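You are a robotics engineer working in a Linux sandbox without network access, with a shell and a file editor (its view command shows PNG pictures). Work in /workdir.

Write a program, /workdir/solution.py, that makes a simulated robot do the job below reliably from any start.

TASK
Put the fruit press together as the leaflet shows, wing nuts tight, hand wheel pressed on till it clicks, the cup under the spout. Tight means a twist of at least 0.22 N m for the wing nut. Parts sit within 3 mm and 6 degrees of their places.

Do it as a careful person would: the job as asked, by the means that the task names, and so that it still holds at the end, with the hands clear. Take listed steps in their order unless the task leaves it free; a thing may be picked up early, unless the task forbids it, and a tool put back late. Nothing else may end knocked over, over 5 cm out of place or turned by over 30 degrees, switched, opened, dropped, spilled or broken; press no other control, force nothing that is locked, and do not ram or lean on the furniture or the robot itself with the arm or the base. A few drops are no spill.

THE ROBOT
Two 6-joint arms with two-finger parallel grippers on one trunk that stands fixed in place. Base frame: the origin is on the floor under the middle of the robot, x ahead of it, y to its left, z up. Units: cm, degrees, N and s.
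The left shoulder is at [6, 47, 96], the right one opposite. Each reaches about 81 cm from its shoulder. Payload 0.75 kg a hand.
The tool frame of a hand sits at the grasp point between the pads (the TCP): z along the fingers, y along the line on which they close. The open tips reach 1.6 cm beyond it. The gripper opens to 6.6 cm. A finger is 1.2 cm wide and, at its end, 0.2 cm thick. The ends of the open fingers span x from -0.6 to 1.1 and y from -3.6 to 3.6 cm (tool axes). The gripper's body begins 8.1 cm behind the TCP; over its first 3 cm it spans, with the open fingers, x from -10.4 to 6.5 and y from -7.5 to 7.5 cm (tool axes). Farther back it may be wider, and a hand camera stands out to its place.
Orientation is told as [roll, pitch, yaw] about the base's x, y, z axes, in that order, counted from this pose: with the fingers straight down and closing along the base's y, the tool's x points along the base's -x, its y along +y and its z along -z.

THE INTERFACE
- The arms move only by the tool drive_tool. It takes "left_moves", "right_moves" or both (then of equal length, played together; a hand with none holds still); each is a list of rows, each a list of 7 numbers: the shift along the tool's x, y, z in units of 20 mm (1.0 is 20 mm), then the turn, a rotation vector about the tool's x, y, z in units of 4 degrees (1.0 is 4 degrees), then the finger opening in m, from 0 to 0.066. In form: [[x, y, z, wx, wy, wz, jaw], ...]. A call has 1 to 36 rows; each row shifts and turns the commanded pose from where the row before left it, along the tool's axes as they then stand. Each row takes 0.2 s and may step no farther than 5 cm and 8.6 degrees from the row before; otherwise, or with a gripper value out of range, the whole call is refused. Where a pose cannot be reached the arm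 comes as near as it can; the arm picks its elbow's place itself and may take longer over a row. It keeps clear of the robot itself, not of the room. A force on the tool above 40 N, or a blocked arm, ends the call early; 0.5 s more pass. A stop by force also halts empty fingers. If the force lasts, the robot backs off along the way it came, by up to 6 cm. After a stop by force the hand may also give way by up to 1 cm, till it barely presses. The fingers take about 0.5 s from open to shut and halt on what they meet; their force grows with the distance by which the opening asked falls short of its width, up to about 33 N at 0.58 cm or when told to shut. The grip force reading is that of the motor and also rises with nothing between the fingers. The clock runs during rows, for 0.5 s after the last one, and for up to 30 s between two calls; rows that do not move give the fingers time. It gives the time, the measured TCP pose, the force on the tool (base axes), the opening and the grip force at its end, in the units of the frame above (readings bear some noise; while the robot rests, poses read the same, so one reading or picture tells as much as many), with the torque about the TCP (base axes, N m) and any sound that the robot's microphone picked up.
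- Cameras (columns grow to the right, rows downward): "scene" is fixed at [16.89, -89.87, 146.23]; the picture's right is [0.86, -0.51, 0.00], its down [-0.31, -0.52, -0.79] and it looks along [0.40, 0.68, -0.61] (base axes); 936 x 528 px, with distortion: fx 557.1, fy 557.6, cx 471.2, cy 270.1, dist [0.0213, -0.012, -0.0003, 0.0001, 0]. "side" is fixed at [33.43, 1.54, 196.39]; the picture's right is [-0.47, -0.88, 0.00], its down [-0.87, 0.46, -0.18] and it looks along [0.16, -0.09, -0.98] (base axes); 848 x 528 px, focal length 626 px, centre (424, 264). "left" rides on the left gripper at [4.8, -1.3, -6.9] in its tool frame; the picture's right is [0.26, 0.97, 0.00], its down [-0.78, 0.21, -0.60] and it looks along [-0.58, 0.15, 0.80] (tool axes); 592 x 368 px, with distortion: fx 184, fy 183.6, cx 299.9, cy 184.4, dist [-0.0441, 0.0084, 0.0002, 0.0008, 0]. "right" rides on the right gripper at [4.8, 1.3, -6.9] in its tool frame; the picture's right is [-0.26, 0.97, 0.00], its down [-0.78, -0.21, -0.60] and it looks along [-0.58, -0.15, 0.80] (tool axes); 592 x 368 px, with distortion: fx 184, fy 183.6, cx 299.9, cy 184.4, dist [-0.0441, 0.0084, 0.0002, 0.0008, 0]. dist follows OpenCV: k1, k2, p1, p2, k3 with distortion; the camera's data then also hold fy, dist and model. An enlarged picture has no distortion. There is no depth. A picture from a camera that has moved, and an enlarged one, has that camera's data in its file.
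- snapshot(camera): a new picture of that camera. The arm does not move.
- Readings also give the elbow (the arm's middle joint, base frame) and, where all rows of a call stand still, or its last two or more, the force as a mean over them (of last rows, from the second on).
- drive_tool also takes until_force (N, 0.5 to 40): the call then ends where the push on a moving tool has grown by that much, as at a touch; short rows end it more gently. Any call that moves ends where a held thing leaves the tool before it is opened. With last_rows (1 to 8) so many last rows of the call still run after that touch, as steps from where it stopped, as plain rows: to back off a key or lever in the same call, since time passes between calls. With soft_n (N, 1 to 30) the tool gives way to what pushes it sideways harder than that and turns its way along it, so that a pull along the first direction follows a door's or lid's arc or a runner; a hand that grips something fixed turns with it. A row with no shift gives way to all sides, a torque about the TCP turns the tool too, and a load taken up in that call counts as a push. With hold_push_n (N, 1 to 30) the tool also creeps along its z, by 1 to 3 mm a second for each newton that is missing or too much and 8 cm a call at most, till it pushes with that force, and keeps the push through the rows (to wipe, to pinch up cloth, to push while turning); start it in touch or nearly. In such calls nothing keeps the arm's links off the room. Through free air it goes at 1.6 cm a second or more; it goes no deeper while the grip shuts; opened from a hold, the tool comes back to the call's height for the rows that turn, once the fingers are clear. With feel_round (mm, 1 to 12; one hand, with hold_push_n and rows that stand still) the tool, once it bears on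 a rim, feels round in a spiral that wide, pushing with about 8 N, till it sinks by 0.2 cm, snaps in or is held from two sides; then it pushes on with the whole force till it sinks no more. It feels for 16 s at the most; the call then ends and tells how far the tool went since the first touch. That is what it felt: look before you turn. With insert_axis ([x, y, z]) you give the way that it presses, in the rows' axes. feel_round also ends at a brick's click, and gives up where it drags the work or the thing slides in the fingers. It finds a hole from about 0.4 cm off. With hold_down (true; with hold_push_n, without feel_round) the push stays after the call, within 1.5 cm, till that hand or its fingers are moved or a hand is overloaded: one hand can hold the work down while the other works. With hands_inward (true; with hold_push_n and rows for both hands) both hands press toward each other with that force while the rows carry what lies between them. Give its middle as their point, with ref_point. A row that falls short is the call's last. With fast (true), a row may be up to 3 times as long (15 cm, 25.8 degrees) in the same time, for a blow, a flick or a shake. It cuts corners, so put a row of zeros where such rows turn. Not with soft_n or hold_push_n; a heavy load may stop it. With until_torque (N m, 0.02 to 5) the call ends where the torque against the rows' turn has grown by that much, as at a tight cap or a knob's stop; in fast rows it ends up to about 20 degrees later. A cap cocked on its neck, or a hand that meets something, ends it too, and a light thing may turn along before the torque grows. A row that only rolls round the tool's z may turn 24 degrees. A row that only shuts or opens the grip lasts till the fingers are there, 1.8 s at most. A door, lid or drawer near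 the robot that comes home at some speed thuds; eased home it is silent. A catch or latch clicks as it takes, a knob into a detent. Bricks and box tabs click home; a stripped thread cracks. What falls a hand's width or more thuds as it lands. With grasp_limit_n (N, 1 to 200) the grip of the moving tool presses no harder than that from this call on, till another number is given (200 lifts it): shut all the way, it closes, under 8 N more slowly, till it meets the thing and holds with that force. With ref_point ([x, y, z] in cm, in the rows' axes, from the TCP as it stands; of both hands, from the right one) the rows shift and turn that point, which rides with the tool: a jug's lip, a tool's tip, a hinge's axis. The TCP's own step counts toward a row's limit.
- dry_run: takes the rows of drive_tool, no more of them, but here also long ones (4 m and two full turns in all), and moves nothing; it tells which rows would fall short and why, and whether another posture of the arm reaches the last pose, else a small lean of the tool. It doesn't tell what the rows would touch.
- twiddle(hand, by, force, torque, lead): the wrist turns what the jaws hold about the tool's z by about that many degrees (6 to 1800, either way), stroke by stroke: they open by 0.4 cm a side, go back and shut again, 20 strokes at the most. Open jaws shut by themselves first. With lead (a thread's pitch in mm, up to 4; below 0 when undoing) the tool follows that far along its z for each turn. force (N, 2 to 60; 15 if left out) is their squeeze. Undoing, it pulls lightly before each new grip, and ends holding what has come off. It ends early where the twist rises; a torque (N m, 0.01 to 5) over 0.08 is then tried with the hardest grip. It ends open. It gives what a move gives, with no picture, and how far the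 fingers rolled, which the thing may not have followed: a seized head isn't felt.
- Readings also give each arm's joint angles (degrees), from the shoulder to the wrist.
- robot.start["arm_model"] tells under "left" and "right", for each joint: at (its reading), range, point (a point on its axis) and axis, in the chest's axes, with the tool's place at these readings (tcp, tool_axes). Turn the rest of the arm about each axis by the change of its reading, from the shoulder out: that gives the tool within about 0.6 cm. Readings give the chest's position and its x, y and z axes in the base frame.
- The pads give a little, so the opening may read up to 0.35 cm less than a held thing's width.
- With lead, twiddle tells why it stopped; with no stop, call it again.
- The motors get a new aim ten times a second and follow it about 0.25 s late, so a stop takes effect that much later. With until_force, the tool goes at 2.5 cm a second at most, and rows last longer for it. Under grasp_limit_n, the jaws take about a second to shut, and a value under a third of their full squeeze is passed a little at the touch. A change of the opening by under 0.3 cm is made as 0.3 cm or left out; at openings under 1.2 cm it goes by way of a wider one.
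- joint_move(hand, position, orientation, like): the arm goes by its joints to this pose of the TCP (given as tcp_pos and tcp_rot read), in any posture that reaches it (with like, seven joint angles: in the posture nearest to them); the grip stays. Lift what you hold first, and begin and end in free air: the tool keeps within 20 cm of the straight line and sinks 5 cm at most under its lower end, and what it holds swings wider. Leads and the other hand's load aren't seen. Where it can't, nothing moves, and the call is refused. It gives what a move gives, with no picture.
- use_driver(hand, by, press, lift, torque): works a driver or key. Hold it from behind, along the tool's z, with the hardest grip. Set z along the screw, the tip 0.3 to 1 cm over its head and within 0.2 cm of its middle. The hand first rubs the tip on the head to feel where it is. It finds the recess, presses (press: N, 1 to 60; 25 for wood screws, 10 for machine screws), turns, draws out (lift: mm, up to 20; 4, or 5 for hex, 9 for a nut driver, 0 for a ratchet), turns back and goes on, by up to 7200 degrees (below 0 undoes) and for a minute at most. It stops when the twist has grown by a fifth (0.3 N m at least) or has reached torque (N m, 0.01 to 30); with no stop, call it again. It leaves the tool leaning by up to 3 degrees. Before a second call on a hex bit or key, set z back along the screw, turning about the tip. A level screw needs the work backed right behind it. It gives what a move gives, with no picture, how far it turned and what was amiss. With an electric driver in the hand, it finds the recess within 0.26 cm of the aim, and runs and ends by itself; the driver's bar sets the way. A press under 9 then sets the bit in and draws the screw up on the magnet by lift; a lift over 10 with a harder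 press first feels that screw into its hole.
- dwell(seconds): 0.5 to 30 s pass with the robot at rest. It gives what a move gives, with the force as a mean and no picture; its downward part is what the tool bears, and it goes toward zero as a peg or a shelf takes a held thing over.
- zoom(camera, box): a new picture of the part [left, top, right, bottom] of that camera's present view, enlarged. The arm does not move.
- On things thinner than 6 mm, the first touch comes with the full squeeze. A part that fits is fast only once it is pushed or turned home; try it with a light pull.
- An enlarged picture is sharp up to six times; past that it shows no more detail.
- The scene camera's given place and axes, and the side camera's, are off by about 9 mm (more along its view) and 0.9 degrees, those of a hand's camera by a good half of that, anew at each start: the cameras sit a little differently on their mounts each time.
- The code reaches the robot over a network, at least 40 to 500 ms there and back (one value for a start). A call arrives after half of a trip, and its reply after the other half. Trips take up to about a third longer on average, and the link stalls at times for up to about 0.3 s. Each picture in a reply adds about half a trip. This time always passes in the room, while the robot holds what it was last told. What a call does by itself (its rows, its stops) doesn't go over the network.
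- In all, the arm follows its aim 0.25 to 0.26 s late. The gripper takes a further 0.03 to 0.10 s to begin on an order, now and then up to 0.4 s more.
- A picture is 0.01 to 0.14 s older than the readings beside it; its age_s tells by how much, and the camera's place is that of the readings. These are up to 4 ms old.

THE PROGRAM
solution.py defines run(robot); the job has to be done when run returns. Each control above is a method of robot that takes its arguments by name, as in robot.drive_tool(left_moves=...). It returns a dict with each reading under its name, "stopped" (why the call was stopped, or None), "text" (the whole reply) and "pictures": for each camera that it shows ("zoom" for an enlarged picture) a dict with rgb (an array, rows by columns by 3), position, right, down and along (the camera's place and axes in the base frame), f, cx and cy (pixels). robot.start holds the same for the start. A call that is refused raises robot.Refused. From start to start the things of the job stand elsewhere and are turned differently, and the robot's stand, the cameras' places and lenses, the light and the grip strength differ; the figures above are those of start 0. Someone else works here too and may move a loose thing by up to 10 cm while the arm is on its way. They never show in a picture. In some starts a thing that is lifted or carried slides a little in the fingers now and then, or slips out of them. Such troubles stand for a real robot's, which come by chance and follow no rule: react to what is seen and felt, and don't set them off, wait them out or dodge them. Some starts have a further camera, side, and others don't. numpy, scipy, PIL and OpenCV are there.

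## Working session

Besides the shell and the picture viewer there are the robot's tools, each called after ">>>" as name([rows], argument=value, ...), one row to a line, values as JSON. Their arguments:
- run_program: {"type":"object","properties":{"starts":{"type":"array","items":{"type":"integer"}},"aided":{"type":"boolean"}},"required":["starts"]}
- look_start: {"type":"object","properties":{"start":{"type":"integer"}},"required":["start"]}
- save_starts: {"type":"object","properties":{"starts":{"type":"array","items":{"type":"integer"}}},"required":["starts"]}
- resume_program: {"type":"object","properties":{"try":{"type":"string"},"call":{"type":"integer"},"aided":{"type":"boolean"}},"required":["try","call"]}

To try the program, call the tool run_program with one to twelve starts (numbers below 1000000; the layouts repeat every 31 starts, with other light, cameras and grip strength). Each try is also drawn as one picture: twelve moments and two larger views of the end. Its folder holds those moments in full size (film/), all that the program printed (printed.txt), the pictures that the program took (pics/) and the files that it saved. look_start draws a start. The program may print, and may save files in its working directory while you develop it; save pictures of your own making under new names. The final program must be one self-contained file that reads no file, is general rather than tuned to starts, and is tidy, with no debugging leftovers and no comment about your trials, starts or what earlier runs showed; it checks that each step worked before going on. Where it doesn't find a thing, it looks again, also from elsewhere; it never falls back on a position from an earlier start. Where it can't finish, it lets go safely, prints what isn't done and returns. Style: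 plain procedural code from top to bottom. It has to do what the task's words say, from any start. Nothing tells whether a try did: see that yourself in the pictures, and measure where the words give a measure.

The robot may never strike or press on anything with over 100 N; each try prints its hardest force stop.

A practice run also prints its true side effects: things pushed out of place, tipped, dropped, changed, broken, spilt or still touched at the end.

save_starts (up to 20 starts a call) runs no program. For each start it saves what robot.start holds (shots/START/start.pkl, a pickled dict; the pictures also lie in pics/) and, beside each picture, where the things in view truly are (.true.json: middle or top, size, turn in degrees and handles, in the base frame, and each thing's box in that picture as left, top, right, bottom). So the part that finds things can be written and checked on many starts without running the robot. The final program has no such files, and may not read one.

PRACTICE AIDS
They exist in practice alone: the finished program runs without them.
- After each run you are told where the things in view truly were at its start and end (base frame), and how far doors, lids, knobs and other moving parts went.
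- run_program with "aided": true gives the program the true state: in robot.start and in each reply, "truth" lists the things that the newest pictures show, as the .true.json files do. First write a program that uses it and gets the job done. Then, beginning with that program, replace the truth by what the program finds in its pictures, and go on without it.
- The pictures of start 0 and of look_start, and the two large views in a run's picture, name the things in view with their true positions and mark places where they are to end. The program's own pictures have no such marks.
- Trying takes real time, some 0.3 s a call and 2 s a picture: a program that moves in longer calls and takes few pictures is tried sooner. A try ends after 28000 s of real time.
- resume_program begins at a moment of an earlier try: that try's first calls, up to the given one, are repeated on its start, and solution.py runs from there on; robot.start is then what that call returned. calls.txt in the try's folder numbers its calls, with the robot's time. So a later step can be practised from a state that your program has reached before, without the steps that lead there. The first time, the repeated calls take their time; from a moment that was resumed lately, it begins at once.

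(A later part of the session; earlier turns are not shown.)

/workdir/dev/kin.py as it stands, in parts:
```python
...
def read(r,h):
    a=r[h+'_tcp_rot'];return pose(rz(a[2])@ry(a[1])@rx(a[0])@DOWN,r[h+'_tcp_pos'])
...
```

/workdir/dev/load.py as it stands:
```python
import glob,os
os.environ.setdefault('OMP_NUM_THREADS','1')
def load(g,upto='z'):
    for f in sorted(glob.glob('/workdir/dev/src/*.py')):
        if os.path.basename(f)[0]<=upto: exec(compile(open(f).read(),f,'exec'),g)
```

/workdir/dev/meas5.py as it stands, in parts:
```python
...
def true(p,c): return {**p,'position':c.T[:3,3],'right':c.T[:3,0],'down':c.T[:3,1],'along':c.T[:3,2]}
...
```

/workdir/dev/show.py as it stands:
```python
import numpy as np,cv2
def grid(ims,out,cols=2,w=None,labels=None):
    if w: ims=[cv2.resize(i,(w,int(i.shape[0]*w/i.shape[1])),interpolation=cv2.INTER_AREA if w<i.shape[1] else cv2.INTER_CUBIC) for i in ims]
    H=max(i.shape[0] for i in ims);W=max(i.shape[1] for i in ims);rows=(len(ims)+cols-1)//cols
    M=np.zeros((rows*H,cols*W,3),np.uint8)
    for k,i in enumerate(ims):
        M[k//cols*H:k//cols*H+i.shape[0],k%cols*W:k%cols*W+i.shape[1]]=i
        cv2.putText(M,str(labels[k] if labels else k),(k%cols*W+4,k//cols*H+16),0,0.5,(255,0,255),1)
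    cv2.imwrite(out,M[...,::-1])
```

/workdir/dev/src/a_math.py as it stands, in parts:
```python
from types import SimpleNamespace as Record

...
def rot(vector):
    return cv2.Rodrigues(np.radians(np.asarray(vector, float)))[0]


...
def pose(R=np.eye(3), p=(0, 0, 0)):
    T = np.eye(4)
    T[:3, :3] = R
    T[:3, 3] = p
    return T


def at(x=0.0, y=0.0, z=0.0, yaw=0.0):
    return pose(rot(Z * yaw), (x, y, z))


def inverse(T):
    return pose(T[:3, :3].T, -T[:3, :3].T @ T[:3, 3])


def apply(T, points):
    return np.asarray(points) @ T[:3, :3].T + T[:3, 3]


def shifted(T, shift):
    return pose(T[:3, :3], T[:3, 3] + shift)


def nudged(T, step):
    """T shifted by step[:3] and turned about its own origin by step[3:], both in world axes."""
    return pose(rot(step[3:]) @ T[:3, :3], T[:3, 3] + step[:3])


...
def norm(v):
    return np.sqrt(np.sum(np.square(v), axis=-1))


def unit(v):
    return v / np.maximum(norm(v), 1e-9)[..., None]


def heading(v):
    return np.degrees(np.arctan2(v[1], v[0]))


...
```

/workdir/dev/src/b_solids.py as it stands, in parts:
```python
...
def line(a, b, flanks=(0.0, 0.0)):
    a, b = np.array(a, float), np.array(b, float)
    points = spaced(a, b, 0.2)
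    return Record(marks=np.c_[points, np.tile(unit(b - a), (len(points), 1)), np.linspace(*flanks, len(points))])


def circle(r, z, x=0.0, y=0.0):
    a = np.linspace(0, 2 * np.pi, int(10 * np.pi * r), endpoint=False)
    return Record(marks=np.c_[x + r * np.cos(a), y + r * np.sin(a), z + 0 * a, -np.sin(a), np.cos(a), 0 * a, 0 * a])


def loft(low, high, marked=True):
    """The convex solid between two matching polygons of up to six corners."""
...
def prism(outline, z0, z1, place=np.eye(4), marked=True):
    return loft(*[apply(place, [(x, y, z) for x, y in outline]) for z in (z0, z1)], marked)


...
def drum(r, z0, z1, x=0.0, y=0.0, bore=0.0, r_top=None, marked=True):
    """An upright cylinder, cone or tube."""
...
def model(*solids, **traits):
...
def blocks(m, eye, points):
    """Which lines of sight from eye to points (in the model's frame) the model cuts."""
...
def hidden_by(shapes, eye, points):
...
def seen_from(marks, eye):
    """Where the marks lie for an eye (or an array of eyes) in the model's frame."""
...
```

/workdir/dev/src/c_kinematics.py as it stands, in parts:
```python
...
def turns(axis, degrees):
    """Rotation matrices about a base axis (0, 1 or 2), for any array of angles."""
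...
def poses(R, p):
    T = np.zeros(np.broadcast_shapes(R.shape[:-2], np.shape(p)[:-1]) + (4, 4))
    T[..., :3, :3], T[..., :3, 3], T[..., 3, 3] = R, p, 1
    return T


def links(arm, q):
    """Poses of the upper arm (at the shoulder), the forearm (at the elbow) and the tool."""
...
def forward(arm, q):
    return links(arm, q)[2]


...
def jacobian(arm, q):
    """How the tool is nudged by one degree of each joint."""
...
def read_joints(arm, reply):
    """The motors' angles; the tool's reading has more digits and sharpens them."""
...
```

```bash
cd /workdir/dev; cat > src/d_parts.py <<'EOF'


# ---------------------------------------------------------------- the press and its parts

TABLE = 74.0
TRAY_FLOOR, POCKET_TOP, POCKET_RADIUS = 5.53, 7.45, 5.525
POST_Y, POST_TOP, COLUMN_TOP = 9.8, 20.12, 11.79
PAD_X, PAD_TOP = -12.19, 0.23
STAVE_LENGTH, SLEEVE_LENGTH, BEAM_LOW, BEAM_TOP, PIN_FOOT, PIN_TOP = 9.0, 6.0, 2.21, 3.54, 9.3, 10.6
RACK_SLOTS = [at(5.2 * k, 0, 0.8) for k in range(-2, 3)]
SIDEWAYS = pose(turns(0, 90))


def base_solids():
    solids = [drum(8.48, 5.28, TRAY_FLOOR, marked=False), drum(8.48, 5.28, 6.79, bore=8.07), circle(8.07, TRAY_FLOOR),
              drum(3.48, 0, PAD_TOP, PAD_X), box(PAD_X + 3.3, 0, -0.87, 0.87, 0, PAD_TOP),
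              box(-11.16, -8.2, -1.05, 1.05, 5.28, TRAY_FLOOR)]
    for k in range(10):
        solids += [box(r, r + 0.29, -0.85, 0.85, TRAY_FLOOR, POCKET_TOP, at(yaw=18 + 36 * k)) for r in (4.61, 6.15)]
        solids += [prism([(5.4, -0.22), (6.28, -0.5), (6.28, 0.5), (5.4, 0.22)], TRAY_FLOOR, 7.4, at(yaw=36 * k))]
    for side in (1, -1):
        y = side * POST_Y
        solids += [drum(0.4, COLUMN_TOP, POST_TOP, 0, y), drum(1.29, 6.6, COLUMN_TOP, 0, y, r_top=1.09),
                   box(-1.3, 1.3, y - 1.3, y + 1.3, 0.6, 6.6), box(-4.29, 4.29, y - 1.56, y + 1.56, 0, 0.6),
                   box(-11.16, -8.2, side * 1.05, side * 1.48, 5.28, 6.66)]
    return solids


def part(name, solids, colour, spots, period, rests=(np.eye(4),)):
    """spots show the part's colour; it looks alike after a turn by period; rests are its ways to lie."""
    return model(*solids, name=name, colour=colour, spots=np.array(spots, float), period=period, rests=rests)


def ring(r, z, n=8):
    return [(r * np.cos(a), r * np.sin(a), z) for a in (np.arange(n) + 0.5) * 2 * np.pi / n]


def rack_solids():
    return [box(-12.76, 12.76, -3.38, 3.38, 0, 0.75)] + [box(-12.76, 12.76, y, y + 0.84, 0.75, 2.53) for y in (0.63, -1.47)]


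def stave_solid(place=np.eye(4)):
    return box(-1.35, 1.35, -0.47, 0.47, 0, STAVE_LENGTH, place)


WING = [(0.72, 0.05), (1.59, 0.85), (1.78, 2.07), (1.36, 2.16), (0.72, 1.02)]
BASE = part('base', base_solids(), 'green', ring(6.8, 6) + ring(3, 5.5, 4) + [(PAD_X + 1.5, 0, 0), (PAD_X - 1.5, 0, 0)], 360)
LEAFLET = part('leaflet', [prism([(0, 0.7), (18, 0), (15, 26.6)], -21, 21, SIDEWAYS, marked=False),
                           line((0, -21, 0.7), (0, 21, 0.7)), line((15, -21, 26.6), (15, 21, 26.6)),
                           line((0, -21, 0.7), (15, -21, 26.6)), line((0, 21, 0.7), (15, 21, 26.6))],
               'pale', [(15 * s, y, 0.7 + 26 * s) for s in (0.03, 0.3, 0.6) for y in (-20, -10, 0, 10, 20)], 360)
RACK = part('rack', rack_solids(), 'slate', [(x, y, 0.7) for x in (-11, -4, 4, 11) for y in (-2.4, 2.4)], 180)
FULL_RACK = part('rack', rack_solids() + [stave_solid(slot) for slot in RACK_SLOTS], 'slate', RACK.spots, 180)
STAVE = part('stave', [stave_solid()], 'oak', [(0, 0, z) for z in (3, 4.5, 6, 7.5, 8.5)], 180,
             (np.eye(4), at(0, 4.5, 0.5) @ SIDEWAYS, at(-4.5, 0, 1.4) @ pose(turns(1, 90))))
STRAINER = part('strainer', [drum(4.41, 0, 0.2), drum(0.79, 0.2, 3.0)], 'pale', ring(4, 0.2) + ring(2, 0.2, 4), 0)
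HOOP = part('hoop', [drum(6.6, 0, 1.5, bore=4.76)], 'pale', ring(5.7, 1.5, 12), 0)
SLEEVE = part('sleeve', [drum(1.0, 0, SLEEVE_LENGTH, bore=0.44)], 'pale', ring(0.72, SLEEVE_LENGTH, 6), 0,
              (np.eye(4), at(0, 3, 1) @ SIDEWAYS))
YOKE = part('yoke', [box(-11.37, 11.37, -1.29, 1.29, BEAM_LOW, BEAM_TOP), drum(1.59, 2.18, 4.15), drum(4.47, 0, 0.5),
                     drum(0.63, 0.5, 8.92), drum(0.9, 8.92, PIN_FOOT), drum(0.47, PIN_FOOT, PIN_TOP),
                     circle(0.46, BEAM_TOP, POST_Y), circle(0.46, BEAM_TOP, -POST_Y)],
            'red', [(x, 0, 3) for x in (-10.8, -8, -5.5, -3, 3, 5.5, 8, 10.8)], 180)
NUT = part('nut', [drum(0.79, 0, 1.06, bore=0.42)] + [prism(WING, -0.21, 0.21, at(yaw=a) @ SIDEWAYS) for a in (0, 180)],
           'brass', [(x, 0, z) for x, z in ((-1.4, 1.5), (-1, 0.8), (0, 0.5), (1, 0.8), (1.4, 1.5))], 180,
           (at(0, 0.9, 0.79) @ SIDEWAYS, np.eye(4), at(z=2.16) @ pose(turns(0, 180))))
WHEEL = part('wheel', [drum(4.43, 0.52, 1.2, bore=3.69), drum(1.28, 0, 2.72)] +
             [box(1.2, 3.7, -0.33, 0.33, 0.7, 1.1, at(yaw=90 * k)) for k in range(4)],
             'red', ring(4.06, 0.86, 12) + [(0, 0, 2)], 90)
CUP = part('cup', [drum(2.59, 0, 3.8, bore=2.4), drum(2.5, 0, 0.2, marked=False)], 'pale', ring(1.2, 3, 6), 0,
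           (np.eye(4), at(0, 1.9, 2.59) @ SIDEWAYS))

# ---------------------------------------------------------------- the robot's own shape


def finger(side, opening):
    def section(x0, x1, y0, y1, z):
        return [(x, side * (opening / 2 + y), z) for x, y in ((x0, y0), (x1, y0), (x1, y1), (x0, y1))]

    knee = section(-2.13, 2.05, 0.61, 2.6, -3.8)
    return [loft(section(-0.08, 0.82, 0, 0.2, 1.6), knee, marked=False),
            loft(section(-2.6, 3.0, 0.61, 3.0, -4.9), knee, marked=False),
            loft(section(-2.6, 3.0, 0.61, 3.0, -4.9), section(-2.0, 2.5, 0.61, 3.0, -7.8), marked=False),
            line((0.82, side * opening / 2, 1.6), (-0.08, side * opening / 2, 1.6)),
            line((0.82, side * opening / 2, 1.6), (2.05, side * (opening / 2 + 0.61), -3.8)),
            line((-0.08, side * opening / 2, 1.6), (-2.13, side * (opening / 2 + 0.61), -3.8))]


@lru_cache(maxsize=None)
def fingers(opening):
    return model(*finger(1, opening), *finger(-1, opening))


PALM = model(*[box(*size, marked=False) for size in (
    (-2, 2, -7.7, 7.7, -10.4, -7.8), (-3.7, 3.6, -3, 3, -10.6, -8.1), (-12.2, -6, -2.3, 2.3, -14.8, -9.6),
    (-6, -2, -2, 2, -14.5, -11.5), (-2.7, 2.7, -2.9, 2.9, -22, -10.5))])
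LENS = model(box(3, 6.6, -2.5, 2.5, -9.6, -7.2, marked=False))
FORE = model(drum(3.6, 0, FOREARM + 2, marked=False), drum(5.5, -2, 16, marked=False))
UPPER = model(drum(5.5, 0, UPPER_ARM + 2, marked=False))
EOF
sed -i 's/^from types import SimpleNamespace as Record/from functools import lru_cache\nfrom types import SimpleNamespace as Record/' src/a_math.py
cat > src/e_state.py <<'EOF'


# ---------------------------------------------------------------- what is known of the room
# One Kalman filter holds the errors of the cameras' mounts, of the arms' readings and of every thing's pose.

world = Record()
JOINT_ERROR = [0.7, 0.7, 0.7, 2.0, 2.0, 2.0]
JOINT_SLACK = np.array([0.06, 0.08, 0.08, 0.25, 0.25, 0.25])
STANDING = [1.5, 1.5, 0.02, 0.1, 0.1, 8.0]


def reserve(sigma):
    slot = slice(len(world.x), len(world.x) + len(sigma))
    world.x = np.r_[world.x, np.zeros(len(sigma))]
    world.P = np.pad(world.P, (0, len(sigma)))
    world.P[slot, slot] = np.diag(np.square(sigma))
    return slot


def new_thing(kind, T, sigma, hand=None):
    thing = Record(kind=kind, slot=reserve(np.zeros(6)))
    reseat(thing, T, sigma, hand)
    return thing


def reseat(thing, T, sigma, hand=None):
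    """Start the thing's estimate afresh; T and sigma are in the room's axes, or in the tool's of a hand."""
    thing.T, thing.hand = T, hand
    world.x[thing.slot] = world.P[thing.slot] = world.P[:, thing.slot] = 0
    world.P[thing.slot, thing.slot] = np.diag(np.square(sigma))


def true_joints(arm, stance=None):
    return (stance[arm.name][0] if stance else arm.q) + world.x[arm.error] + world.x[arm.slack]


def tool_pose(arm, stance=None):
    return shifted(forward(arm, true_joints(arm, stance)), world.x[arm.stand])


def own_pose(thing):
    return nudged(thing.T, world.x[thing.slot])


def place(thing, stance=None):
    return tool_pose(thing.hand, stance) @ own_pose(thing) if thing.hand else own_pose(thing)


def sway(thing, centre, stance=None):
    """How a point fixed to the thing is nudged by each number of the filter."""
    J = np.zeros((6, len(world.x)))
    own, carrier = np.eye(6), np.eye(4)
    if thing.hand:
        arm, carrier = thing.hand, tool_pose(thing.hand, stance)
        J[:, arm.error] = J[:, arm.slack] = about(jacobian(arm, true_joints(arm, stance)), centre - carrier[:3, 3])
        J[:3, arm.stand] = np.eye(3)
        own = np.kron(np.eye(2), carrier[:3, :3])
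    J[:, thing.slot] = about(own, centre - apply(carrier, own_pose(thing)[:3, 3]))
    return J


def about(nudges, lever):
    return np.vstack([nudges[:3] + np.radians(np.cross(nudges[3:].T, lever)).T, nudges[3:]])


def loosen(arm, travel):
    """The play in the joints is known less well the farther they have moved."""
    kept = np.exp(-(travel + 0.2 * travel.max()) / 25)
    world.x[arm.slack] *= kept
    world.P[arm.slack] *= kept[:, None]
    world.P[:, arm.slack] *= kept
    world.P[arm.slack, arm.slack] += np.diag(JOINT_SLACK ** 2 * (1 - kept ** 2))


def arm_shapes(arm, q, opening):
    upper, fore, tool = [shifted(T, world.x[arm.stand]) for T in links(arm, q)]
    return [(fingers(round(opening, 1)), tool), (PALM, tool), (FORE, fore), (UPPER, upper), (LENS, tool)]


def shapes_of(things, stance=None):
    return [(thing.kind, place(thing, stance)) for thing in things]


def camera_pose(picture):
    axes = np.array([picture['right'], picture['down'], picture['along']]).T
    return pose(Rotation.from_matrix(axes).as_matrix(), picture['position'])


def set_up(robot):
    start = robot.start
    world.robot, world.x, world.P = robot, np.zeros(0), np.zeros((0, 0))
    world.arms, world.cameras, world.things, world.random = [], [], [], np.random.default_rng(0)
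    for name, side in (('right', 1), ('left', -1)):
        shoulder = np.add(start['chest position'], start['arm_model'][name]['point'][1])
        arm = Record(name=name, mirror=np.array([side, 1, 1, side, 1, side]), shoulder=shoulder, held=None,
                     error=reserve(JOINT_ERROR), slack=reserve(JOINT_SLACK), stand=reserve([0.25, 0.25, 0.25]))
        arm.q, arm.opening = read_joints(arm, start), start[name + '_finger_gap']
        arm.fingers = new_thing(None, np.eye(4), [0.03, 0.03, 0.03, 0.1, 0.1, 0.1], arm)
        world.arms.append(arm)
    for name, picture in start['pictures'].items():
        arm = next((arm for arm in world.arms if arm.name == name), None)
        if arm:
            mount = inverse(forward(arm, arm.q)) @ camera_pose(picture)
            camera = arm.camera = new_thing(None, mount, [0.35, 0.35, 0.35, 0.4, 0.4, 0.4], arm)
        else:
            camera = new_thing(None, camera_pose(picture), [0.8, 0.8, 0.8, 0.7, 0.7, 0.7])
        camera.name, camera.lens, camera.tint = name, lens_of(picture), np.zeros(2)
        world.cameras.append(camera)


def lens_of(picture):
    return Record(f=np.array([picture['f'], picture.get('fy', picture['f'])]), size=np.array(picture['rgb'].shape[1::-1]),
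                  centre=np.array([picture['cx'], picture['cy']]) - 0.5, dist=picture.get('dist'))
EOF
cat > src/f_vision.py <<'EOF'


# ---------------------------------------------------------------- fitting models to pictures

def present_stance():
    return {arm.name: (arm.q, arm.opening) for arm in world.arms}


def make_view(camera, picture):
    """The picture as brightness and two colour contrasts, with the robot's stance when it was taken."""
    mix = np.array([[1 / 3, 1 / 3, 1 / 3], [1.5, -1.5, 0], [0, 1, -1]], np.float32)
    image = cv2.GaussianBlur(cv2.transform(np.log(picture['rgb'].astype(np.float32) + 16), mix), (0, 0), 0.8)
    return Record(camera=camera, lens=lens_of(picture), image=image, stance=present_stance(), maps={})


def project(lens, points):
    """Pixels of points in the camera's frame."""
    xy = points[..., :2] / np.maximum(points[..., 2:], 0.3)
    if lens.dist is not None:
        k1, k2, p1, p2, _ = lens.dist
        x, y = xy[..., 0], xy[..., 1]
        r2 = np.minimum(x * x + y * y, 9)
        g = 1 + k1 * r2 + k2 * r2 * r2
        xy = np.stack([x * g + 2 * p1 * x * y + p2 * (r2 + 2 * x * x), y * g + p1 * (r2 + 2 * y * y) + 2 * p2 * x * y], -1)
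    return xy * lens.f + lens.centre


def in_picture(lens, points):
    uv = project(lens, points)
    return np.all((uv > 3) & (uv < lens.size - 4), -1) & (points[..., 2] > 1)


def sample(image, uv):
    uv = uv.astype(np.float32)
    return cv2.remap(image, uv[..., 0], uv[..., 1], cv2.INTER_LINEAR)


def screens(camera, stance, but=None):
    """All that may stand in the camera's line of sight."""
    shapes = shapes_of([thing for thing in world.things if thing is not but], stance)
    for arm in world.arms:
        own = arm_shapes(arm, true_joints(arm, stance), stance[arm.name][1])
        shapes += own[but is arm.fingers:1 if camera.hand is arm else None]
    return shapes


def visible_marks(thing, camera, lens, stance, most=350):
    """Points and directions, in the room, of the thing's marks that the camera sees."""
    kind = thing.kind or fingers(round(stance[thing.hand.name][1], 2))
    T, C = place(thing, stance), place(camera, stance)
    eye = apply(inverse(T), C[:3, 3])
    points = seen_from(kind.marks, eye)
    k = np.nonzero(in_picture(lens, apply(inverse(C) @ T, points)))[0][:3 * most]
    k = k[~blocks(kind, eye, points[k])]
    k = k[~hidden_by(screens(camera, stance, thing), C[:3, 3], apply(T, points[k]))][:most]
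    return apply(T, points[k]), kind.marks[k, 3:6] @ T[:3, :3].T


def grain(view, level):
    """Edge strength times twice the edge's direction, smoothed to that level of a pyramid."""
    if ('grain', level) not in view.maps:
        if level:
            field = cv2.pyrDown(grain(view, level - 1)) * 1.6
        else:
            gx, gy = cv2.Sobel(view.image, cv2.CV_32F, 1, 0) / 4, cv2.Sobel(view.image, cv2.CV_32F, 0, 1) / 4
            xx, xy, yy = (gx * gx).sum(2), (gx * gy).sum(2), (gy * gy).sum(2)
            field = np.dstack([yy - xx, -2 * xy]) / (xx + yy + 0.02)[..., None]
        view.maps['grain', level] = field
    return view.maps['grain', level]


def grain_match(view, level, uv, along):
    field = sample(grain(view, level), uv / 2 ** level)
    x, y = along[..., 0], along[..., 1]
    return field[..., 0] * (x * x - y * y) + field[..., 1] * 2 * x * y


def lock_on(view, uv, along, G, S, spread):
    """The likeliest nudge within the covariance S that lays the marks on edges; G takes nudges to pixels."""
    values, vectors = np.linalg.eigh(S)
    root = vectors * np.sqrt(np.maximum(values, 0))
    pixels = (G[:120] @ root).reshape(-1, 6)
    kept, width = np.zeros((1, 6)), 1.3
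    while width * spread > 0.8:
        tries = kept[world.random.integers(len(kept), size=1200)] + width * world.random.normal(size=(1200, 6))
        tries[:len(kept)] = kept
        level = int(np.clip(np.log2(width * spread / 2.5), 0, 4))
        moved = uv[:120] + (tries @ pixels.T).reshape(len(tries), -1, 2)
        score = grain_match(view, level, moved, along[:120]).mean(1) - 0.004 * np.sum(tries ** 2, 1)
        kept, width = tries[np.argsort(-score)[:20]], width * 0.5
    return root @ kept[0]


def nearest_edges(view, uv, along, reach):
    """How far across each mark the best edge within reach lies, and how clear that edge is."""
    step = max(1.0, reach / 8)
    s = np.arange(-np.ceil(reach / step) - 2, np.ceil(reach / step) + 3) * step
    across = uv[:, None] + s[:, None] * np.c_[-along[:, 1], along[:, 0]][:, None]
    profile = sum(sample(view.image, across + k * along[:, None]) for k in (-1.5, 0, 1.5)) / 3
    slope = norm(profile[:, 2:] - profile[:, :-2])
    inner = slope[:, 1:-1]
    peaks = (inner >= slope[:, :-2]) & (inner > slope[:, 2:]) & (inner > 0.05)
    merit = np.where(peaks, np.sqrt(inner) * np.exp(-(s[2:-2] / reach) ** 2), 0)
    i, j = np.arange(len(uv)), merit.argmax(1)
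    a, b, c = slope[i, j], slope[i, j + 1], slope[i, j + 2]
    return s[j + 2] + step * 0.5 * (a - c) / np.minimum(a - 2 * b + c, -1e-6), peaks[i, j] * np.minimum(b / 0.2, 1)


def measure(thing, view):
    """Fit the thing's model to the view. The result is the nudge of the thing against the camera."""
    points, directions = visible_marks(thing, view.camera, view.lens, view.stance)
    if len(points) < 15:
        return None
    centre, into = points.mean(0), inverse(place(view.camera, view.stance))
    J = sway(thing, centre, view.stance) - sway(view.camera, centre, view.stance)
    S = J @ world.P @ J.T + 1e-8 * np.eye(6)
    scale = view.lens.f[0] / np.median(apply(into, points)[:, 2])
    noise = np.hypot(0.45, 0.015 * scale)

    def linearise(nudge):
        R = rot(nudge[3:])
        levers = (points - centre) @ R.T
        local = apply(into, centre + nudge[:3] + levers)
        uv = project(view.lens, local)
        G = np.stack([project(view.lens, local + 0.01 * axis) - uv for axis in into[:3, :3].T], -1) / 0.01
        along = unit(np.einsum('nij,nj->ni', G, directions @ R.T))
        return uv, along, np.concatenate([G, np.radians(np.cross(levers[:, None], G))], -1)

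    uv, along, G = linearise(np.zeros(6))
    spread = np.sqrt(np.einsum('nij,jk,nik->', G, S, G) / len(G) / 2)
    nudge = lock_on(view, uv, along, G, S, spread)
    for reach in np.array([8, 6, 5, 4, 4]) * noise:
        uv, along, G = linearise(nudge)
        offset, clear = nearest_edges(view, uv, along, reach)
        A = G[:, 1] * along[:, :1] - G[:, 0] * along[:, 1:]
        weight = clear / (1 + (3 * offset / reach) ** 2) ** 2
        weight *= min(0.3, 25 / max(weight.sum(), 1)) / noise ** 2
        H = A.T @ (A * weight[:, None])
        gain = np.linalg.inv(np.eye(6) + H @ S)
        pull = gain @ (A.T @ (weight * (offset + A @ nudge)))
        nudge = S @ pull
    agrees = (clear > 0) & (np.abs(offset) < 2 * noise)
    return Record(J=J, pull=pull, firmness=gain @ H, nudge=nudge, surprise=np.sqrt(nudge @ pull), count=len(points),
                  quality=np.mean(agrees * np.clip(2 * grain_match(view, 0, uv[None], along)[0] + 0.5, 0, 1)))


def believe(fit):
    PJ = world.P @ fit.J.T
    world.x = world.x + PJ @ fit.pull
    world.P = world.P - PJ @ fit.firmness @ PJ.T
    world.P = (world.P + world.P.T) / 2
EOF
cat > dbg.py <<'EOF'
from load import load
load(globals())
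import pickle,time,os,sys
from show import grid
np.set_printoptions(precision=2,suppress=True,linewidth=200)
_mv=make_view
def make_view(camera,picture):
    v=_mv(camera,picture);v.rgb=picture['rgb'];return v
def draw(v,things,scale=1,crop=None):
    im=v.rgb.copy() if scale==1 else cv2.resize(v.rgb,None,fx=scale,fy=scale,interpolation=cv2.INTER_CUBIC)
    for t in things:
        P,D=visible_marks(t,v.camera,v.lens,v.stance,2000)
        uv=project(v.lens,apply(inverse(place(v.camera,v.stance)),P))
        for u in (uv+0.5)*scale-0.5: cv2.circle(im,(int(u[0]*16),int(u[1]*16)),8,(255,0,255),-1,cv2.LINE_AA,4)
    return im
def survey_views(s,run='015'):
    o,t=pickle.load(open(f'/workdir/runs/{run}_start{s}/survey.pkl','rb'))
    set_up(Record(start=pickle.load(open(f'/workdir/shots/{s}/start.pkl','rb'))))
    V=[]
    for c,r,p in o:
        for a in world.arms: a.q,a.opening=read_joints(a,r),r[a.name+'_finger_gap']
        V.append(make_view(next(k for k in world.cameras if k.name==c),p))
    return V,t
EOF
export OMP_NUM_THREADS=1; python - <<'EOF'
from dbg import *
V,t=survey_views(12)
print(world.arms[0].shoulder,world.arms[1].shoulder,[len(m.marks) for m in (BASE,RACK,YOKE,NUT,fingers(6.6))],len(BASE.skin))
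ims=[]
for v in (V[2],V[8]):
    a=v.camera.hand
    ims.append(draw(v,[a.fingers],2)[200:,200:1000])
    t0=time.time();f=measure(a.fingers,v);print(f.nudge,f.quality,f.surprise,time.time()-t0);believe(f);print(world.x[a.camera.slot])
    ims.append(draw(v,[a.fingers],2)[200:,200:1000])
grid(ims,'/tmp/m.png')
EOF
```

```text
[  5.99 -47.01  95.99] [ 5.99 46.99 95.99] [5709, 1792, 1168, 178, 122] 2630
[ 0.01 -0.38  0.09  0.31  0.27 -0.1 ] 0.7210166361877387 1.5841609312283387 0.06416201591491699
[ 0.08  0.4   0.12  0.26 -0.27 -0.11]
[-0.01  0.02  0.51 -0.29  0.78 -0.01] 0.8056652681779265 2.5958656123013557 0.05655813217163086
[ 0.24 -0.05  0.52 -0.59 -0.44  0.24]
```

View /tmp/m.png

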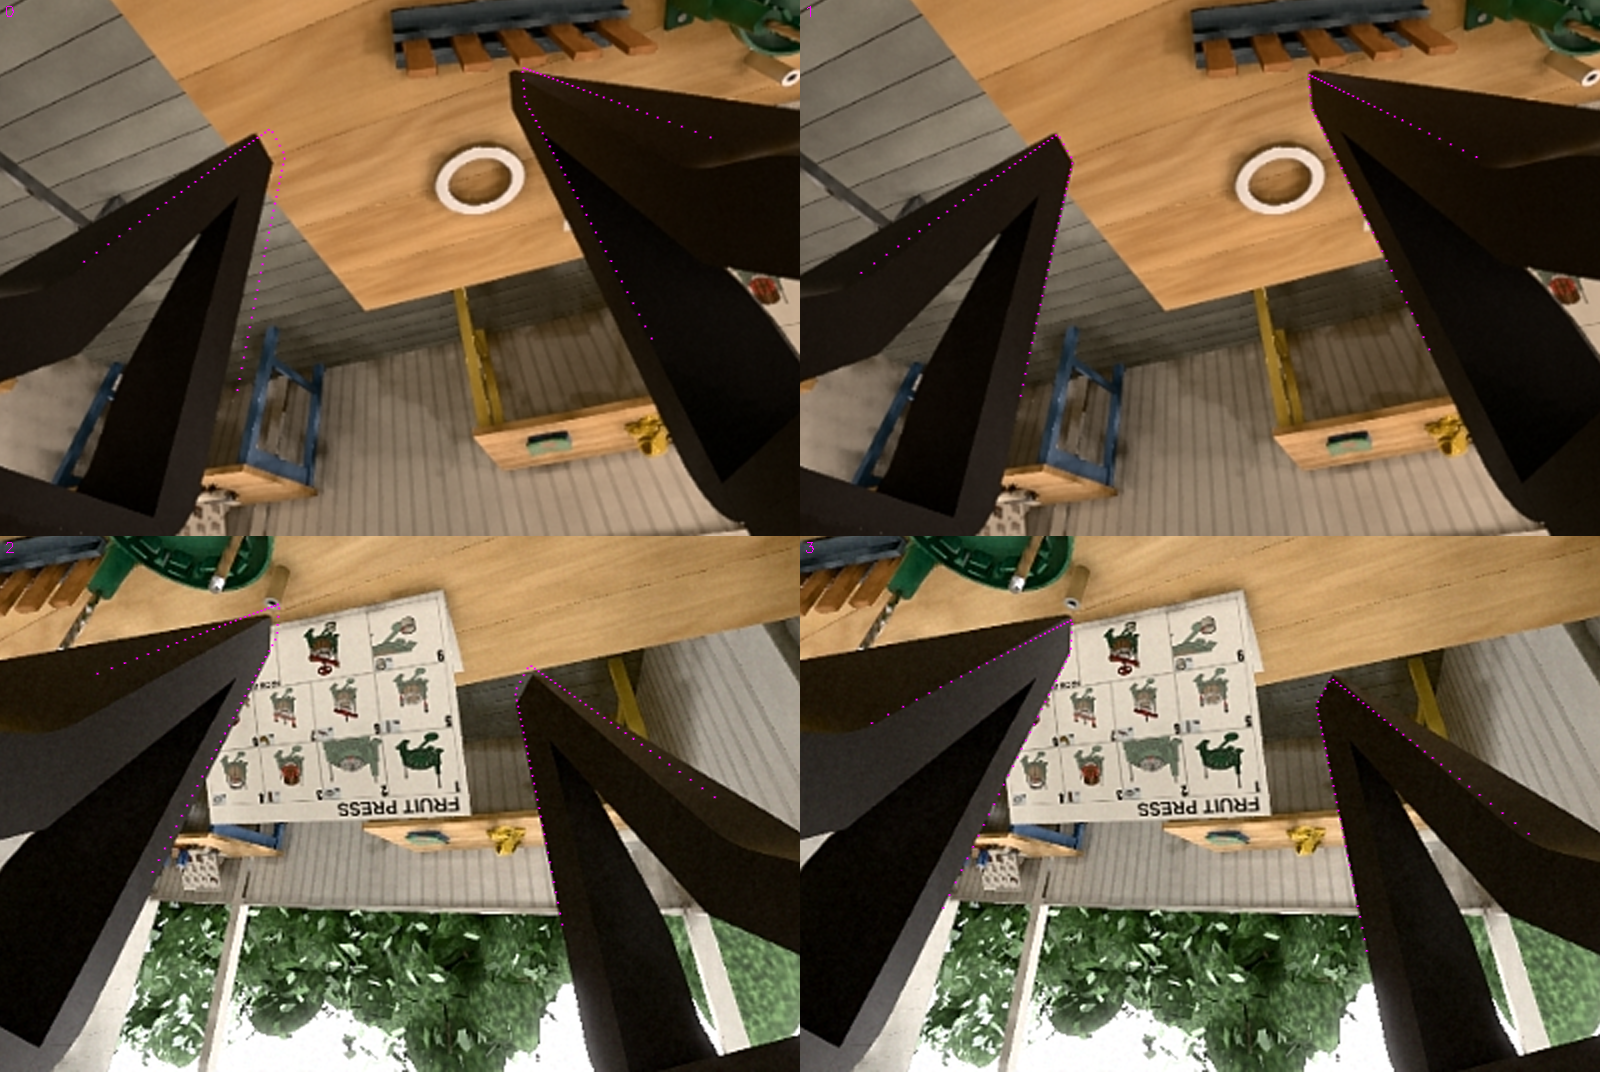

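```bash
cd /workdir/dev; cat > fitfing.py <<'EOF'
from dbg import *
import dbg
def lines(p,g):
    out=[]
    for s in (1,-1):
        y=lambda d:s*(g/2+d)
        out+=[((p['x1'],y(p['y0']),p['z']),(p['x0'],y(p['y0']),p['z']),5),((p['x1'],y(p['y0']),p['z']),(p['kx1'],y(p['ky']),-3.8),24),
              ((p['x0'],y(p['y0']),p['z']),(p['kx0'],y(p['ky']),-3.8),24),((p['ox'],y(p['oy']),p['z']),(p['okx'],y(p['oky']),-3.0),20)]
    P=[];D=[]
    for a,b,n in out:
        a,b=np.array(a),np.array(b);P.append(a+np.outer((np.arange(n)+.5)/n,b-a));D.append(np.tile(unit(b-a),(n,1)))
    return np.vstack(P),np.vstack(D)
par=dict(x0=-0.08,x1=0.82,z=1.6,y0=0.0,kx1=2.05,kx0=-2.13,ky=0.61,ox=0.82,oy=0.2,okx=1.87,oky=2.3);p0=dict(par)
sig=dict(x0=.1,x1=.1,z=.05,y0=.03,kx1=.3,kx0=.3,ky=.1,ox=.02,oy=.1,okx=.05,oky=.5)
obs=[]
for s in range(40):
    st=pickle.load(open(f'../shots/{s}/start.pkl','rb'));set_up(Record(start=st))
    for a in world.arms:
        v=make_view(a.camera,st['pictures'][a.name]);v.maps={};f=measure(a.fingers,v);v.maps={};T0=a.camera.T;believe(f)
        obs.append(Record(v=v,T0=T0,d=world.x[a.camera.slot].copy(),g=6.6,q=f.quality))
keys=list(par);S0=np.array([.3,.3,.3,.33,.33,.33])
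for it,reach in enumerate((8,6,4,3,2.5,2,2)):
    HH=np.diag([1/sig[k]**2 for k in keys]);gg=np.array([(p0[k]-par[k])/sig[k]**2 for k in keys]);back=[];res=[]
    for o in obs:
        def uvf(p,d):
            P,D=lines(p,o.g);I=inverse(nudged(o.T0,d));return project(o.v.lens,apply(I,P)),project(o.v.lens,apply(I,P+.01*D))
        uv,u2=uvf(par,o.d);al=unit(u2-uv);n=np.c_[-al[:,1],al[:,0]];off,cl=nearest_edges(o.v,uv,al,reach)
        A=np.stack([np.sum((uvf(par,o.d+1e-3*e)[0]-uv)*n,1)/1e-3 for e in np.eye(6)],1)
        B=np.stack([np.sum((uvf({**par,k:par[k]+1e-3},o.d)[0]-uv)*n,1)/1e-3 for k in keys],1)
        w=cl/(1+(3*off/reach)**2)**2*0.3/0.25
        Ha=np.linalg.inv(A.T@(A*w[:,None])+np.diag(1/S0**2));ga=A.T@(w*off)-o.d/S0**2;C=A.T@(B*w[:,None])
        HH+=B.T@(B*w[:,None])-C.T@Ha@C;gg+=B.T@(w*off)-C.T@Ha@ga;back.append((Ha,ga,C));res.append(np.where(cl>0,off,np.nan))
    dp=np.linalg.solve(HH,gg)
    for k,d in zip(keys,dp): par[k]+=d
    for o,(Ha,ga,C) in zip(obs,back): o.d=o.d+Ha@(ga-C@dp)
print({k:round(v,3) for k,v in par.items()},np.sqrt(np.diag(np.linalg.inv(HH))))
D=np.array([o.d for o in obs]);print(D[::2].mean(0),D[1::2].mean(0),D.std(0));res=np.array(res);print(np.nanmedian(res,0)[::2].round(1),np.nanmedian(np.abs(res)));print(np.mean(np.isnan(res),0)[::3])
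EOF
export OMP_NUM_THREADS=1; python fitfing.py
```

```text
{'x0': np.float64(-0.111), 'x1': np.float64(0.868), 'z': np.float64(1.589), 'y0': np.float64(-0.029), 'kx1': np.float64(1.946), 'kx0': np.float64(-1.977), 'ky': np.float64(0.47), 'ox': np.float64(0.833), 'oy': np.float64(0.178), 'okx': np.float64(1.829), 'oky': np.float64(1.998)} [0.02 0.02 0.04 0.02 0.02 0.03 0.02 0.02 0.03 0.02 0.04]
[-0.08 -0.07 -0.1  -0.12  0.01  0.1 ] [ 0.04  0.01  0.12  0.17  0.   -0.01] [0.35 0.32 0.45 0.27 0.2  0.27]
[-0.   0.  -0.  -1.  -0.8  0.2  0.3  0.2  0.2  0.2  0.1  0.2  0.2 -0.  -0.2 -0.  -0.  -0.  -0.  -0.   0.  -0.  -0.  -0.  -0.  -0.1 -0.1  0.1 -0.  -0.1 -0.1 -0.  -0.  -0.  -0.  -0.  -0.   0.  -0.
  0.6  0.9  0.4  0.1 -0.  -0.   0.1  0.1  0.1 -0.1  0.3  0.3  0.  -0.  -0.  -0.  -0.   0.  -0.  -0.  -0.  -0.  -0.  -0.1 -0.  -0.  -0.  -0.  -0.  -0.   0.  -0.  -0.  -0.1] 0.15284472703933716
[0.07 0.14 0.09 0.29 0.01 0.04 0.1  0.12 0.15 0.16 0.   0.   0.   0.   0.   0.   0.   0.   0.15 0.14 0.14 0.1  0.1  0.07 0.11 0.1  0.15 0.21 0.29 0.06 0.1  0.11 0.14 0.16 0.12 0.04 0.   0.   0.01
 0.   0.01 0.   0.07 0.12 0.12 0.07 0.11 0.09 0.11]
```

```bash
cd /workdir/dev; python - <<'EOF'
s=open('src/d_parts.py').read()
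a=s.index('def finger(');b=s.index('@lru_cache')
s=s[:a]+'''def finger(side, opening):
    def section(x0, x1, y0, y1, z):
        return [(x, side * (opening / 2 + y), z) for x, y in ((x0, y0), (x1, y0), (x1, y1), (x0, y1))]

    tip, knee = section(-0.11, 0.85, -0.03, 0.18, 1.59), section(-1.98, 2.0, 0.47, 2.32, -3.8)
    root, foot = section(-2.6, 3.0, 0.5, 2.9, -4.9), section(-2.0, 2.5, 0.5, 3.0, -7.8)
    return [loft(tip, knee, marked=False), loft(knee, root, marked=False), loft(root, foot, marked=False),
            line(tip[0], tip[1]), line(tip[0], knee[0]), line(tip[2], knee[2])]


'''+s[b:]
open('src/d_parts.py','w').write(s)
EOF
cat > cols.py <<'EOF'
from dbg import *
KIND={'oak stave':STAVE,'post sleeve':SLEEVE,'strainer disc':STRAINER,'basket hoop':HOOP,'press yoke':YOKE,'enamel juice cup':CUP}
BASES={0:(60,-10),1:(50,5),7:(65,5),8:(55,-10),12:(55,-10),17:(65,5),24:(50,0),30:(50,0)}
out={}
for s in range(0,40):
    st=pickle.load(open(f'../shots/{s}/start.pkl','rb'));set_up(Record(start=st))
    import json
    tr=json.load(open(f'../shots/{s}/pics/000_side.true.json'))['things']
    for t in tr: world.things.append(new_thing(KIND[t['name']],at(*t['centre'][:2],t['foot_top_z'][0],t['yaw']),[.03,.03,.03,.1,.1,.5]))
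    for c in world.cameras:
        v=make_view(c,st['pictures'][c.name])
        if c.hand: believe(measure(c.hand.fingers,v))
        for t in sorted(world.things,key=lambda t:-t.kind.radius):
            f=measure(t,v)
            if f and f.quality>0.45 and f.count>60:
                believe(f);C=place(c);P=apply(place(t),t.kind.spots);L=apply(inverse(C),P);ok=in_picture(v.lens,L)&~hidden_by(screens(c,v.stance,t),C[:3,3],P)
                G=np.array([[x,y,74] for x in np.arange(42,75,1.5) for y in np.arange(-55,50,1.5)]);Lg=apply(inverse(C),G);k=in_picture(v.lens,Lg)&~hidden_by(screens(c,v.stance),C[:3,3],G)
                if k.sum()<100 or not ok.any(): continue
                tab=np.median(sample(v.image,project(v.lens,Lg[k])[None])[0],0);col=np.median(sample(v.image,project(v.lens,L[ok])[None])[0],0)
                out.setdefault(t.kind.name,[]).append(np.r_[col-tab,f.quality]);out.setdefault('table',[]).append(np.r_[tab,0])
for k,a in out.items(): a=np.array(a);print(k,len(a),np.percentile(a,[5,50,95],axis=0).T.round(2).tolist())
EOF
export OMP_NUM_THREADS=1; time python cols.py
```

```text
yoke 127 [[-0.53, -0.3, -0.07], [0.46, 0.87, 1.14], [-0.33, -0.27, -0.18], [0.61, 0.75, 0.88]]
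table 1716 [[4.79, 4.99, 5.24], [0.18, 0.28, 0.38], [0.25, 0.33, 0.42], [0.0, 0.0, 0.0]]
hoop 124 [[0.19, 0.42, 0.67], [-0.31, -0.27, -0.23], [-0.38, -0.32, -0.28], [0.55, 0.83, 0.92]]
stave 1054 [[-0.89, -0.62, -0.22], [0.18, 0.3, 0.37], [0.07, 0.36, 0.63], [0.48, 0.63, 0.8]]
strainer 120 [[0.11, 0.41, 0.63], [-0.32, -0.28, -0.23], [-0.39, -0.33, -0.28], [0.69, 0.85, 0.92]]
sleeve 213 [[0.01, 0.32, 0.55], [-0.29, -0.24, -0.16], [-0.34, -0.28, -0.2], [0.57, 0.81, 0.95]]
cup 78 [[-1.07, -0.44, -0.08], [-0.28, -0.22, -0.13], [-0.31, -0.25, -0.09], [0.46, 0.52, 0.72]]
real	0m56.707s
user	0m55.619s
sys	0m0.796s
```

```bash
cd /workdir/dev; sed -i "s/2.5, 0, 0.2, marked=False)\], 'pale'/2.5, 0, 0.2, marked=False)], 'enamel'/" src/d_parts.py
cat > src/g_search.py <<'EOF'


# ---------------------------------------------------------------- finding things on the table

TABLE_COLOUR = [5.0, 0.28, 0.33]
COLOURS = {'green': ([-1.1, -0.9, -0.15], [0.6, 0.3, 0.2]), 'slate': ([-1.0, -0.5, -0.5], [0.4, 0.15, 0.15]),
           'red': ([-0.3, 1.0, -0.25], [0.5, 0.4, 0.2]), 'brass': ([-0.4, 0.0, 0.7], [0.6, 0.2, 0.3]),
           'oak': ([-0.6, 0.3, 0.36], [0.4, 0.15, 0.25]), 'pale': ([0.35, -0.27, -0.32], [0.4, 0.1, 0.1]),
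           'enamel': ([-0.2, -0.25, -0.3], [0.6, 0.1, 0.12])}
WORK_AREA = np.array([[22.0, -70.0], [92.0, 72.0]])
CELL = 6


def open_sight(view, height):
    """Where, on a coarse grid of the picture, the camera sees down to that height, and the points it sees there."""
    C, lens = place(view.camera, view.stance), view.lens
    uv = np.stack(np.meshgrid(*[np.arange(0, n, CELL, dtype=float) for n in lens.size]), -1)
    xy = (uv - lens.centre) / lens.f
    for _ in range(3):
        xy += (uv - project(lens, np.dstack([xy, np.ones(xy.shape[:2])]))) / lens.f
    rays = np.dstack([xy, np.ones(xy.shape[:2])]) @ C[:3, :3].T
    points = C[:3, 3] + rays * (height - C[2, 3]) / np.minimum(rays[..., 2:], -1e-3)
    sight = np.all((points[..., :2] > WORK_AREA[0] - 10) & (points[..., :2] < WORK_AREA[1] + 10), -1)
    sight[sight] = ~hidden_by(screens(view.camera, view.stance), C[:3, 3], points[sight])
    return sight, points


def likeness(view, colour, level):
    """How near each pixel comes to the colour, which is told against that of the table."""
    if 'table' not in view.maps:
        sight, points = open_sight(view, TABLE)
        sight &= (np.abs(points[..., 0] - 58) < 20) & (np.abs(points[..., 1]) < 55)
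        view.maps['table'] = np.median(view.image[::CELL, ::CELL][sight], 0) if sight.sum() > 150 else TABLE_COLOUR
    if (colour, level) not in view.maps:
        mean, spread = np.array(COLOURS[colour], np.float32)
        view.maps[colour, level] = cv2.pyrDown(likeness(view, colour, level - 1)) if level else np.exp(
            -0.5 * np.sum(((view.image - np.float32(view.maps['table']) - mean) / spread) ** 2, -1))
    return view.maps[colour, level]


def evidence(kind, tries, views, sights, blur, marks):
    """How well the kind's colour and edges show at each of the poses tried, over all views that see it."""
    total, weight = np.zeros(len(tries)), np.full(len(tries), 0.6)
    for view, sight in zip(views, sights):
        T = inverse(place(view.camera, view.stance)) @ tries
        k = np.nonzero(sample(cv2.dilate(sight, np.ones((9, 9))), project(view.lens, T[None, :, :3, 3]) / CELL)[0])[0]
        if not len(k):
            continue
        R, t = np.swapaxes(T[k, :3, :3], 1, 2), T[k, None, :3, 3]
        level = int(np.clip(np.log2(blur * view.lens.f[0] / max(np.median(t[..., 2]), 5)), 0, 4))
        uv = project(view.lens, kind.spots @ R + t)
        seen = sample(sight, uv / CELL)
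        score = np.mean(seen * sample(likeness(view, kind.colour, level), uv / 2 ** level), 1)
        if marks:
            points = seen_from(kind.marks[:marks], -np.einsum('kij,kj->ki', R, t[:, 0])) @ R + t
            uv = project(view.lens, points)
            along = unit(project(view.lens, points + 0.05 * kind.marks[:marks, 3:6] @ R) - uv)
            score += 2 * seen.mean(1) * grain_match(view, level, uv, along).mean(1)
        total[k] += score
        weight[k] += seen.mean(1)
    return total / weight


def laid(kind, states):
    """Poses on the table for rows of x, y, yaw and the number of the way to lie."""
    places = poses(turns(2, states[:, 2]), np.c_[states[:, :2], np.full(len(states), TABLE)])
    return places @ np.array(kind.rests)[states[:, 3].astype(int)]


def search(kind, views, area=WORK_AREA, ways=1):
    """The likeliest poses of the kind within the area, best first, each with its score."""
    height = TABLE + max(apply(kind.rests[0], kind.spots)[:, 2].mean() - 1, 0.1)
    sights = [open_sight(view, height)[0].astype(np.float32) for view in views]
    n = int(np.clip(np.prod(area[1] - area[0]) * 2, 4000, 20000))
    states = np.c_[world.random.uniform(*area, (n, 2)), world.random.uniform(0, 360, n), world.random.integers(ways, size=n)]
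    scores = evidence(kind, laid(kind, states), views, sights, 0.7, 0)
    for keep, blur, turn in ((40, 1.0, 180), (24, 0.7, 60), (16, 0.5, 20), (10, 0.3, 8), (6, 0.15, 3), (6, 0.1, 1.5)):
        states = np.repeat(states[peaks(states, scores, keep)], 50, 0)
        change = world.random.normal(size=(len(states), 3)) * [blur, blur, turn / max(kind.radius / 4, 1) ** 0.5]
        change *= world.random.uniform(0, 1.3, (len(states), 1))
        change[::50] = 0
        states[:, :3] += change
        scores = evidence(kind, laid(kind, states), views, sights, blur, 100 if kind.radius < 10 else 250)
    best = peaks(states, scores, 3)
    return list(zip(laid(kind, states[best]), scores[best]))


def peaks(states, scores, count):
    scores, best = scores.copy(), []
    while len(best) < count and scores.max() > -np.inf:
        best.append(scores.argmax())
        scores[(norm(states[:, :2] - states[best[-1], :2]) < 1.5) & (states[:, 3] == states[best[-1], 3])] = -np.inf
    return best
EOF
cat > t_search.py <<'EOF'
from dbg import *
KIND={'oak stave':STAVE,'post sleeve':SLEEVE,'strainer disc':STRAINER,'basket hoop':HOOP,'press yoke':YOKE,'enamel juice cup':CUP}
s=int(sys.argv[1]);V,tr=survey_views(s,*sys.argv[3:]);mode=sys.argv[2]
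if mode=='h': V=V[2:]
t0=time.time()
for v in V:
    if v.camera.hand: believe(measure(v.camera.hand.fingers,v))
R=[search(BASE,[v])[0] for v in V];print('base',[(T[:2,3].round(),round(heading(T[:,0])),round(q,2)) for T,q in R],time.time()-t0)
order=np.argsort([-q for T,q in R]);base=new_thing(BASE,R[order[0]][0],[6,6,.02,.1,.1,8]);world.things.append(base)
for i in order:
    f=measure(base,V[i])
    if f:
        print(i,f.count,round(f.quality,2),round(f.surprise,1),end=' | ')
        if f.quality>0.4: believe(f)
print(place(base)[:3,3],heading(place(base)[:,0]))
for kind in (LEAFLET,FULL_RACK,FULL_RACK,YOKE,WHEEL,HOOP,STRAINER,CUP,NUT,NUT,SLEEVE,SLEEVE):
    t0=time.time();R=search(kind,V);t=new_thing(kind,R[0][0],STANDING);world.things.append(t);Q=[]
    for v in V:
        f=measure(t,v)
        if f and f.count>40:
            Q.append(f.quality)
            if f.quality>0.45: believe(f)
    p=place(t)[:3,3];e=[norm(p[:2]-k['centre'][:2]) for k in tr if KIND[k['name']].name==kind.name or (kind.name=='rack' and 'stave' in k['name'])]
    print(kind.name,p,round(heading(place(t)[:,0])),'err',np.round(min(e),2) if e else '','score',np.array([q for T,q in R]),'Q',np.array(Q),round(time.time()-t0,1))
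grid([draw(v,world.things) for v in V],'/tmp/m.png',cols=3,w=592)
EOF
export OMP_NUM_THREADS=1; time python t_search.py 12 h
```

```text
base [(array([ 54., -12.]), 0, np.float64(0.58)), (array([ 59., -14.]), -116, np.float64(0.26)), (array([ 56., -11.]), 36, np.float64(0.58)), (array([ 56., -10.]), -180, np.float64(0.58)), (array([56.,  8.]), 119, np.float64(0.24)), (array([83., -7.]), 97, np.float64(0.19)), (array([ 56., -13.]), 6, np.float64(0.47)), (array([ 56., -11.]), 5, np.float64(0.46))] 5.667774200439453
2 350 0.42 0.8 | 0 350 0.43 1.0 | 3 350 0.38 1.0 | 6 350 0.39 1.9 | 7 350 0.29 1.1 | 1 350 0.29 0.8 | 4 143 0.3 1.9 | [54.44 -9.51 74.  ] 36.443592301767396
leaflet [ 95.79 -15.88  74.  ] 158 err  score [0.89 0.87 0.85] Q [0.13 0.27 0.67 0.95 0.82] 3.4
rack [ 51.92 -37.86  74.  ] 77 err 1.55 score [0.63 0.58 0.54] Q [0.69 0.83 0.71 0.73 0.29 0.41] 2.9
rack [38.76 13.19 73.99] -77 err 3.17 score [0.57 0.55 0.54] Q [0.59 0.52 0.42 0.27] 2.7
yoke [58.72 20.1  74.  ] -96 err 5.33 score [0.62 0.55 0.55] Q [0.74 0.61 0.68 0.66 0.46 0.22 0.17 0.18] 4.4
wheel [ 37.73 -37.23  74.  ] -163 err  score [1.23 0.61 0.52] Q [0.74 0.66 0.13] 1.6
hoop [79.48  8.08 74.  ] 169 err 55.49 score [0.97 0.94 0.91] Q [0.67 0.21 0.29 0.23 0.21 0.28 0.24] 1.8
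strainer [94.35 67.97 74.  ] 102 err 55.73 score [0.91 0.88 0.88] Q [0.22 0.24 0.36 0.27 0.28] 1.6
cup [47.63 62.39 74.  ] 95 err 88.38 score [0.98 0.94 0.93] Q [0.21 0.49] 1.4
nut [ 36.15 -13.37  74.79] 123 err  score [0.79 0.66 0.65] Q [0.36] 0.9
nut [ 36.54 -14.11  74.79] 157 err  score [0.66 0.66 0.65] Q [0.37] 1.1
sleeve [77.87 -3.06 74.  ] 27 err 12.48 score [0.97 0.96 0.93] Q [0.45 0.12 0.23 0.13 0.22 0.29] 1.7
sleeve [87.43 62.86 74.  ] 0 err 75.3 score [0.97 0.95 0.93] Q [0.56 0.6  0.27 0.15 0.23] 1.7
real	0m32.792s
user	0m31.476s
sys	0m1.215s
```

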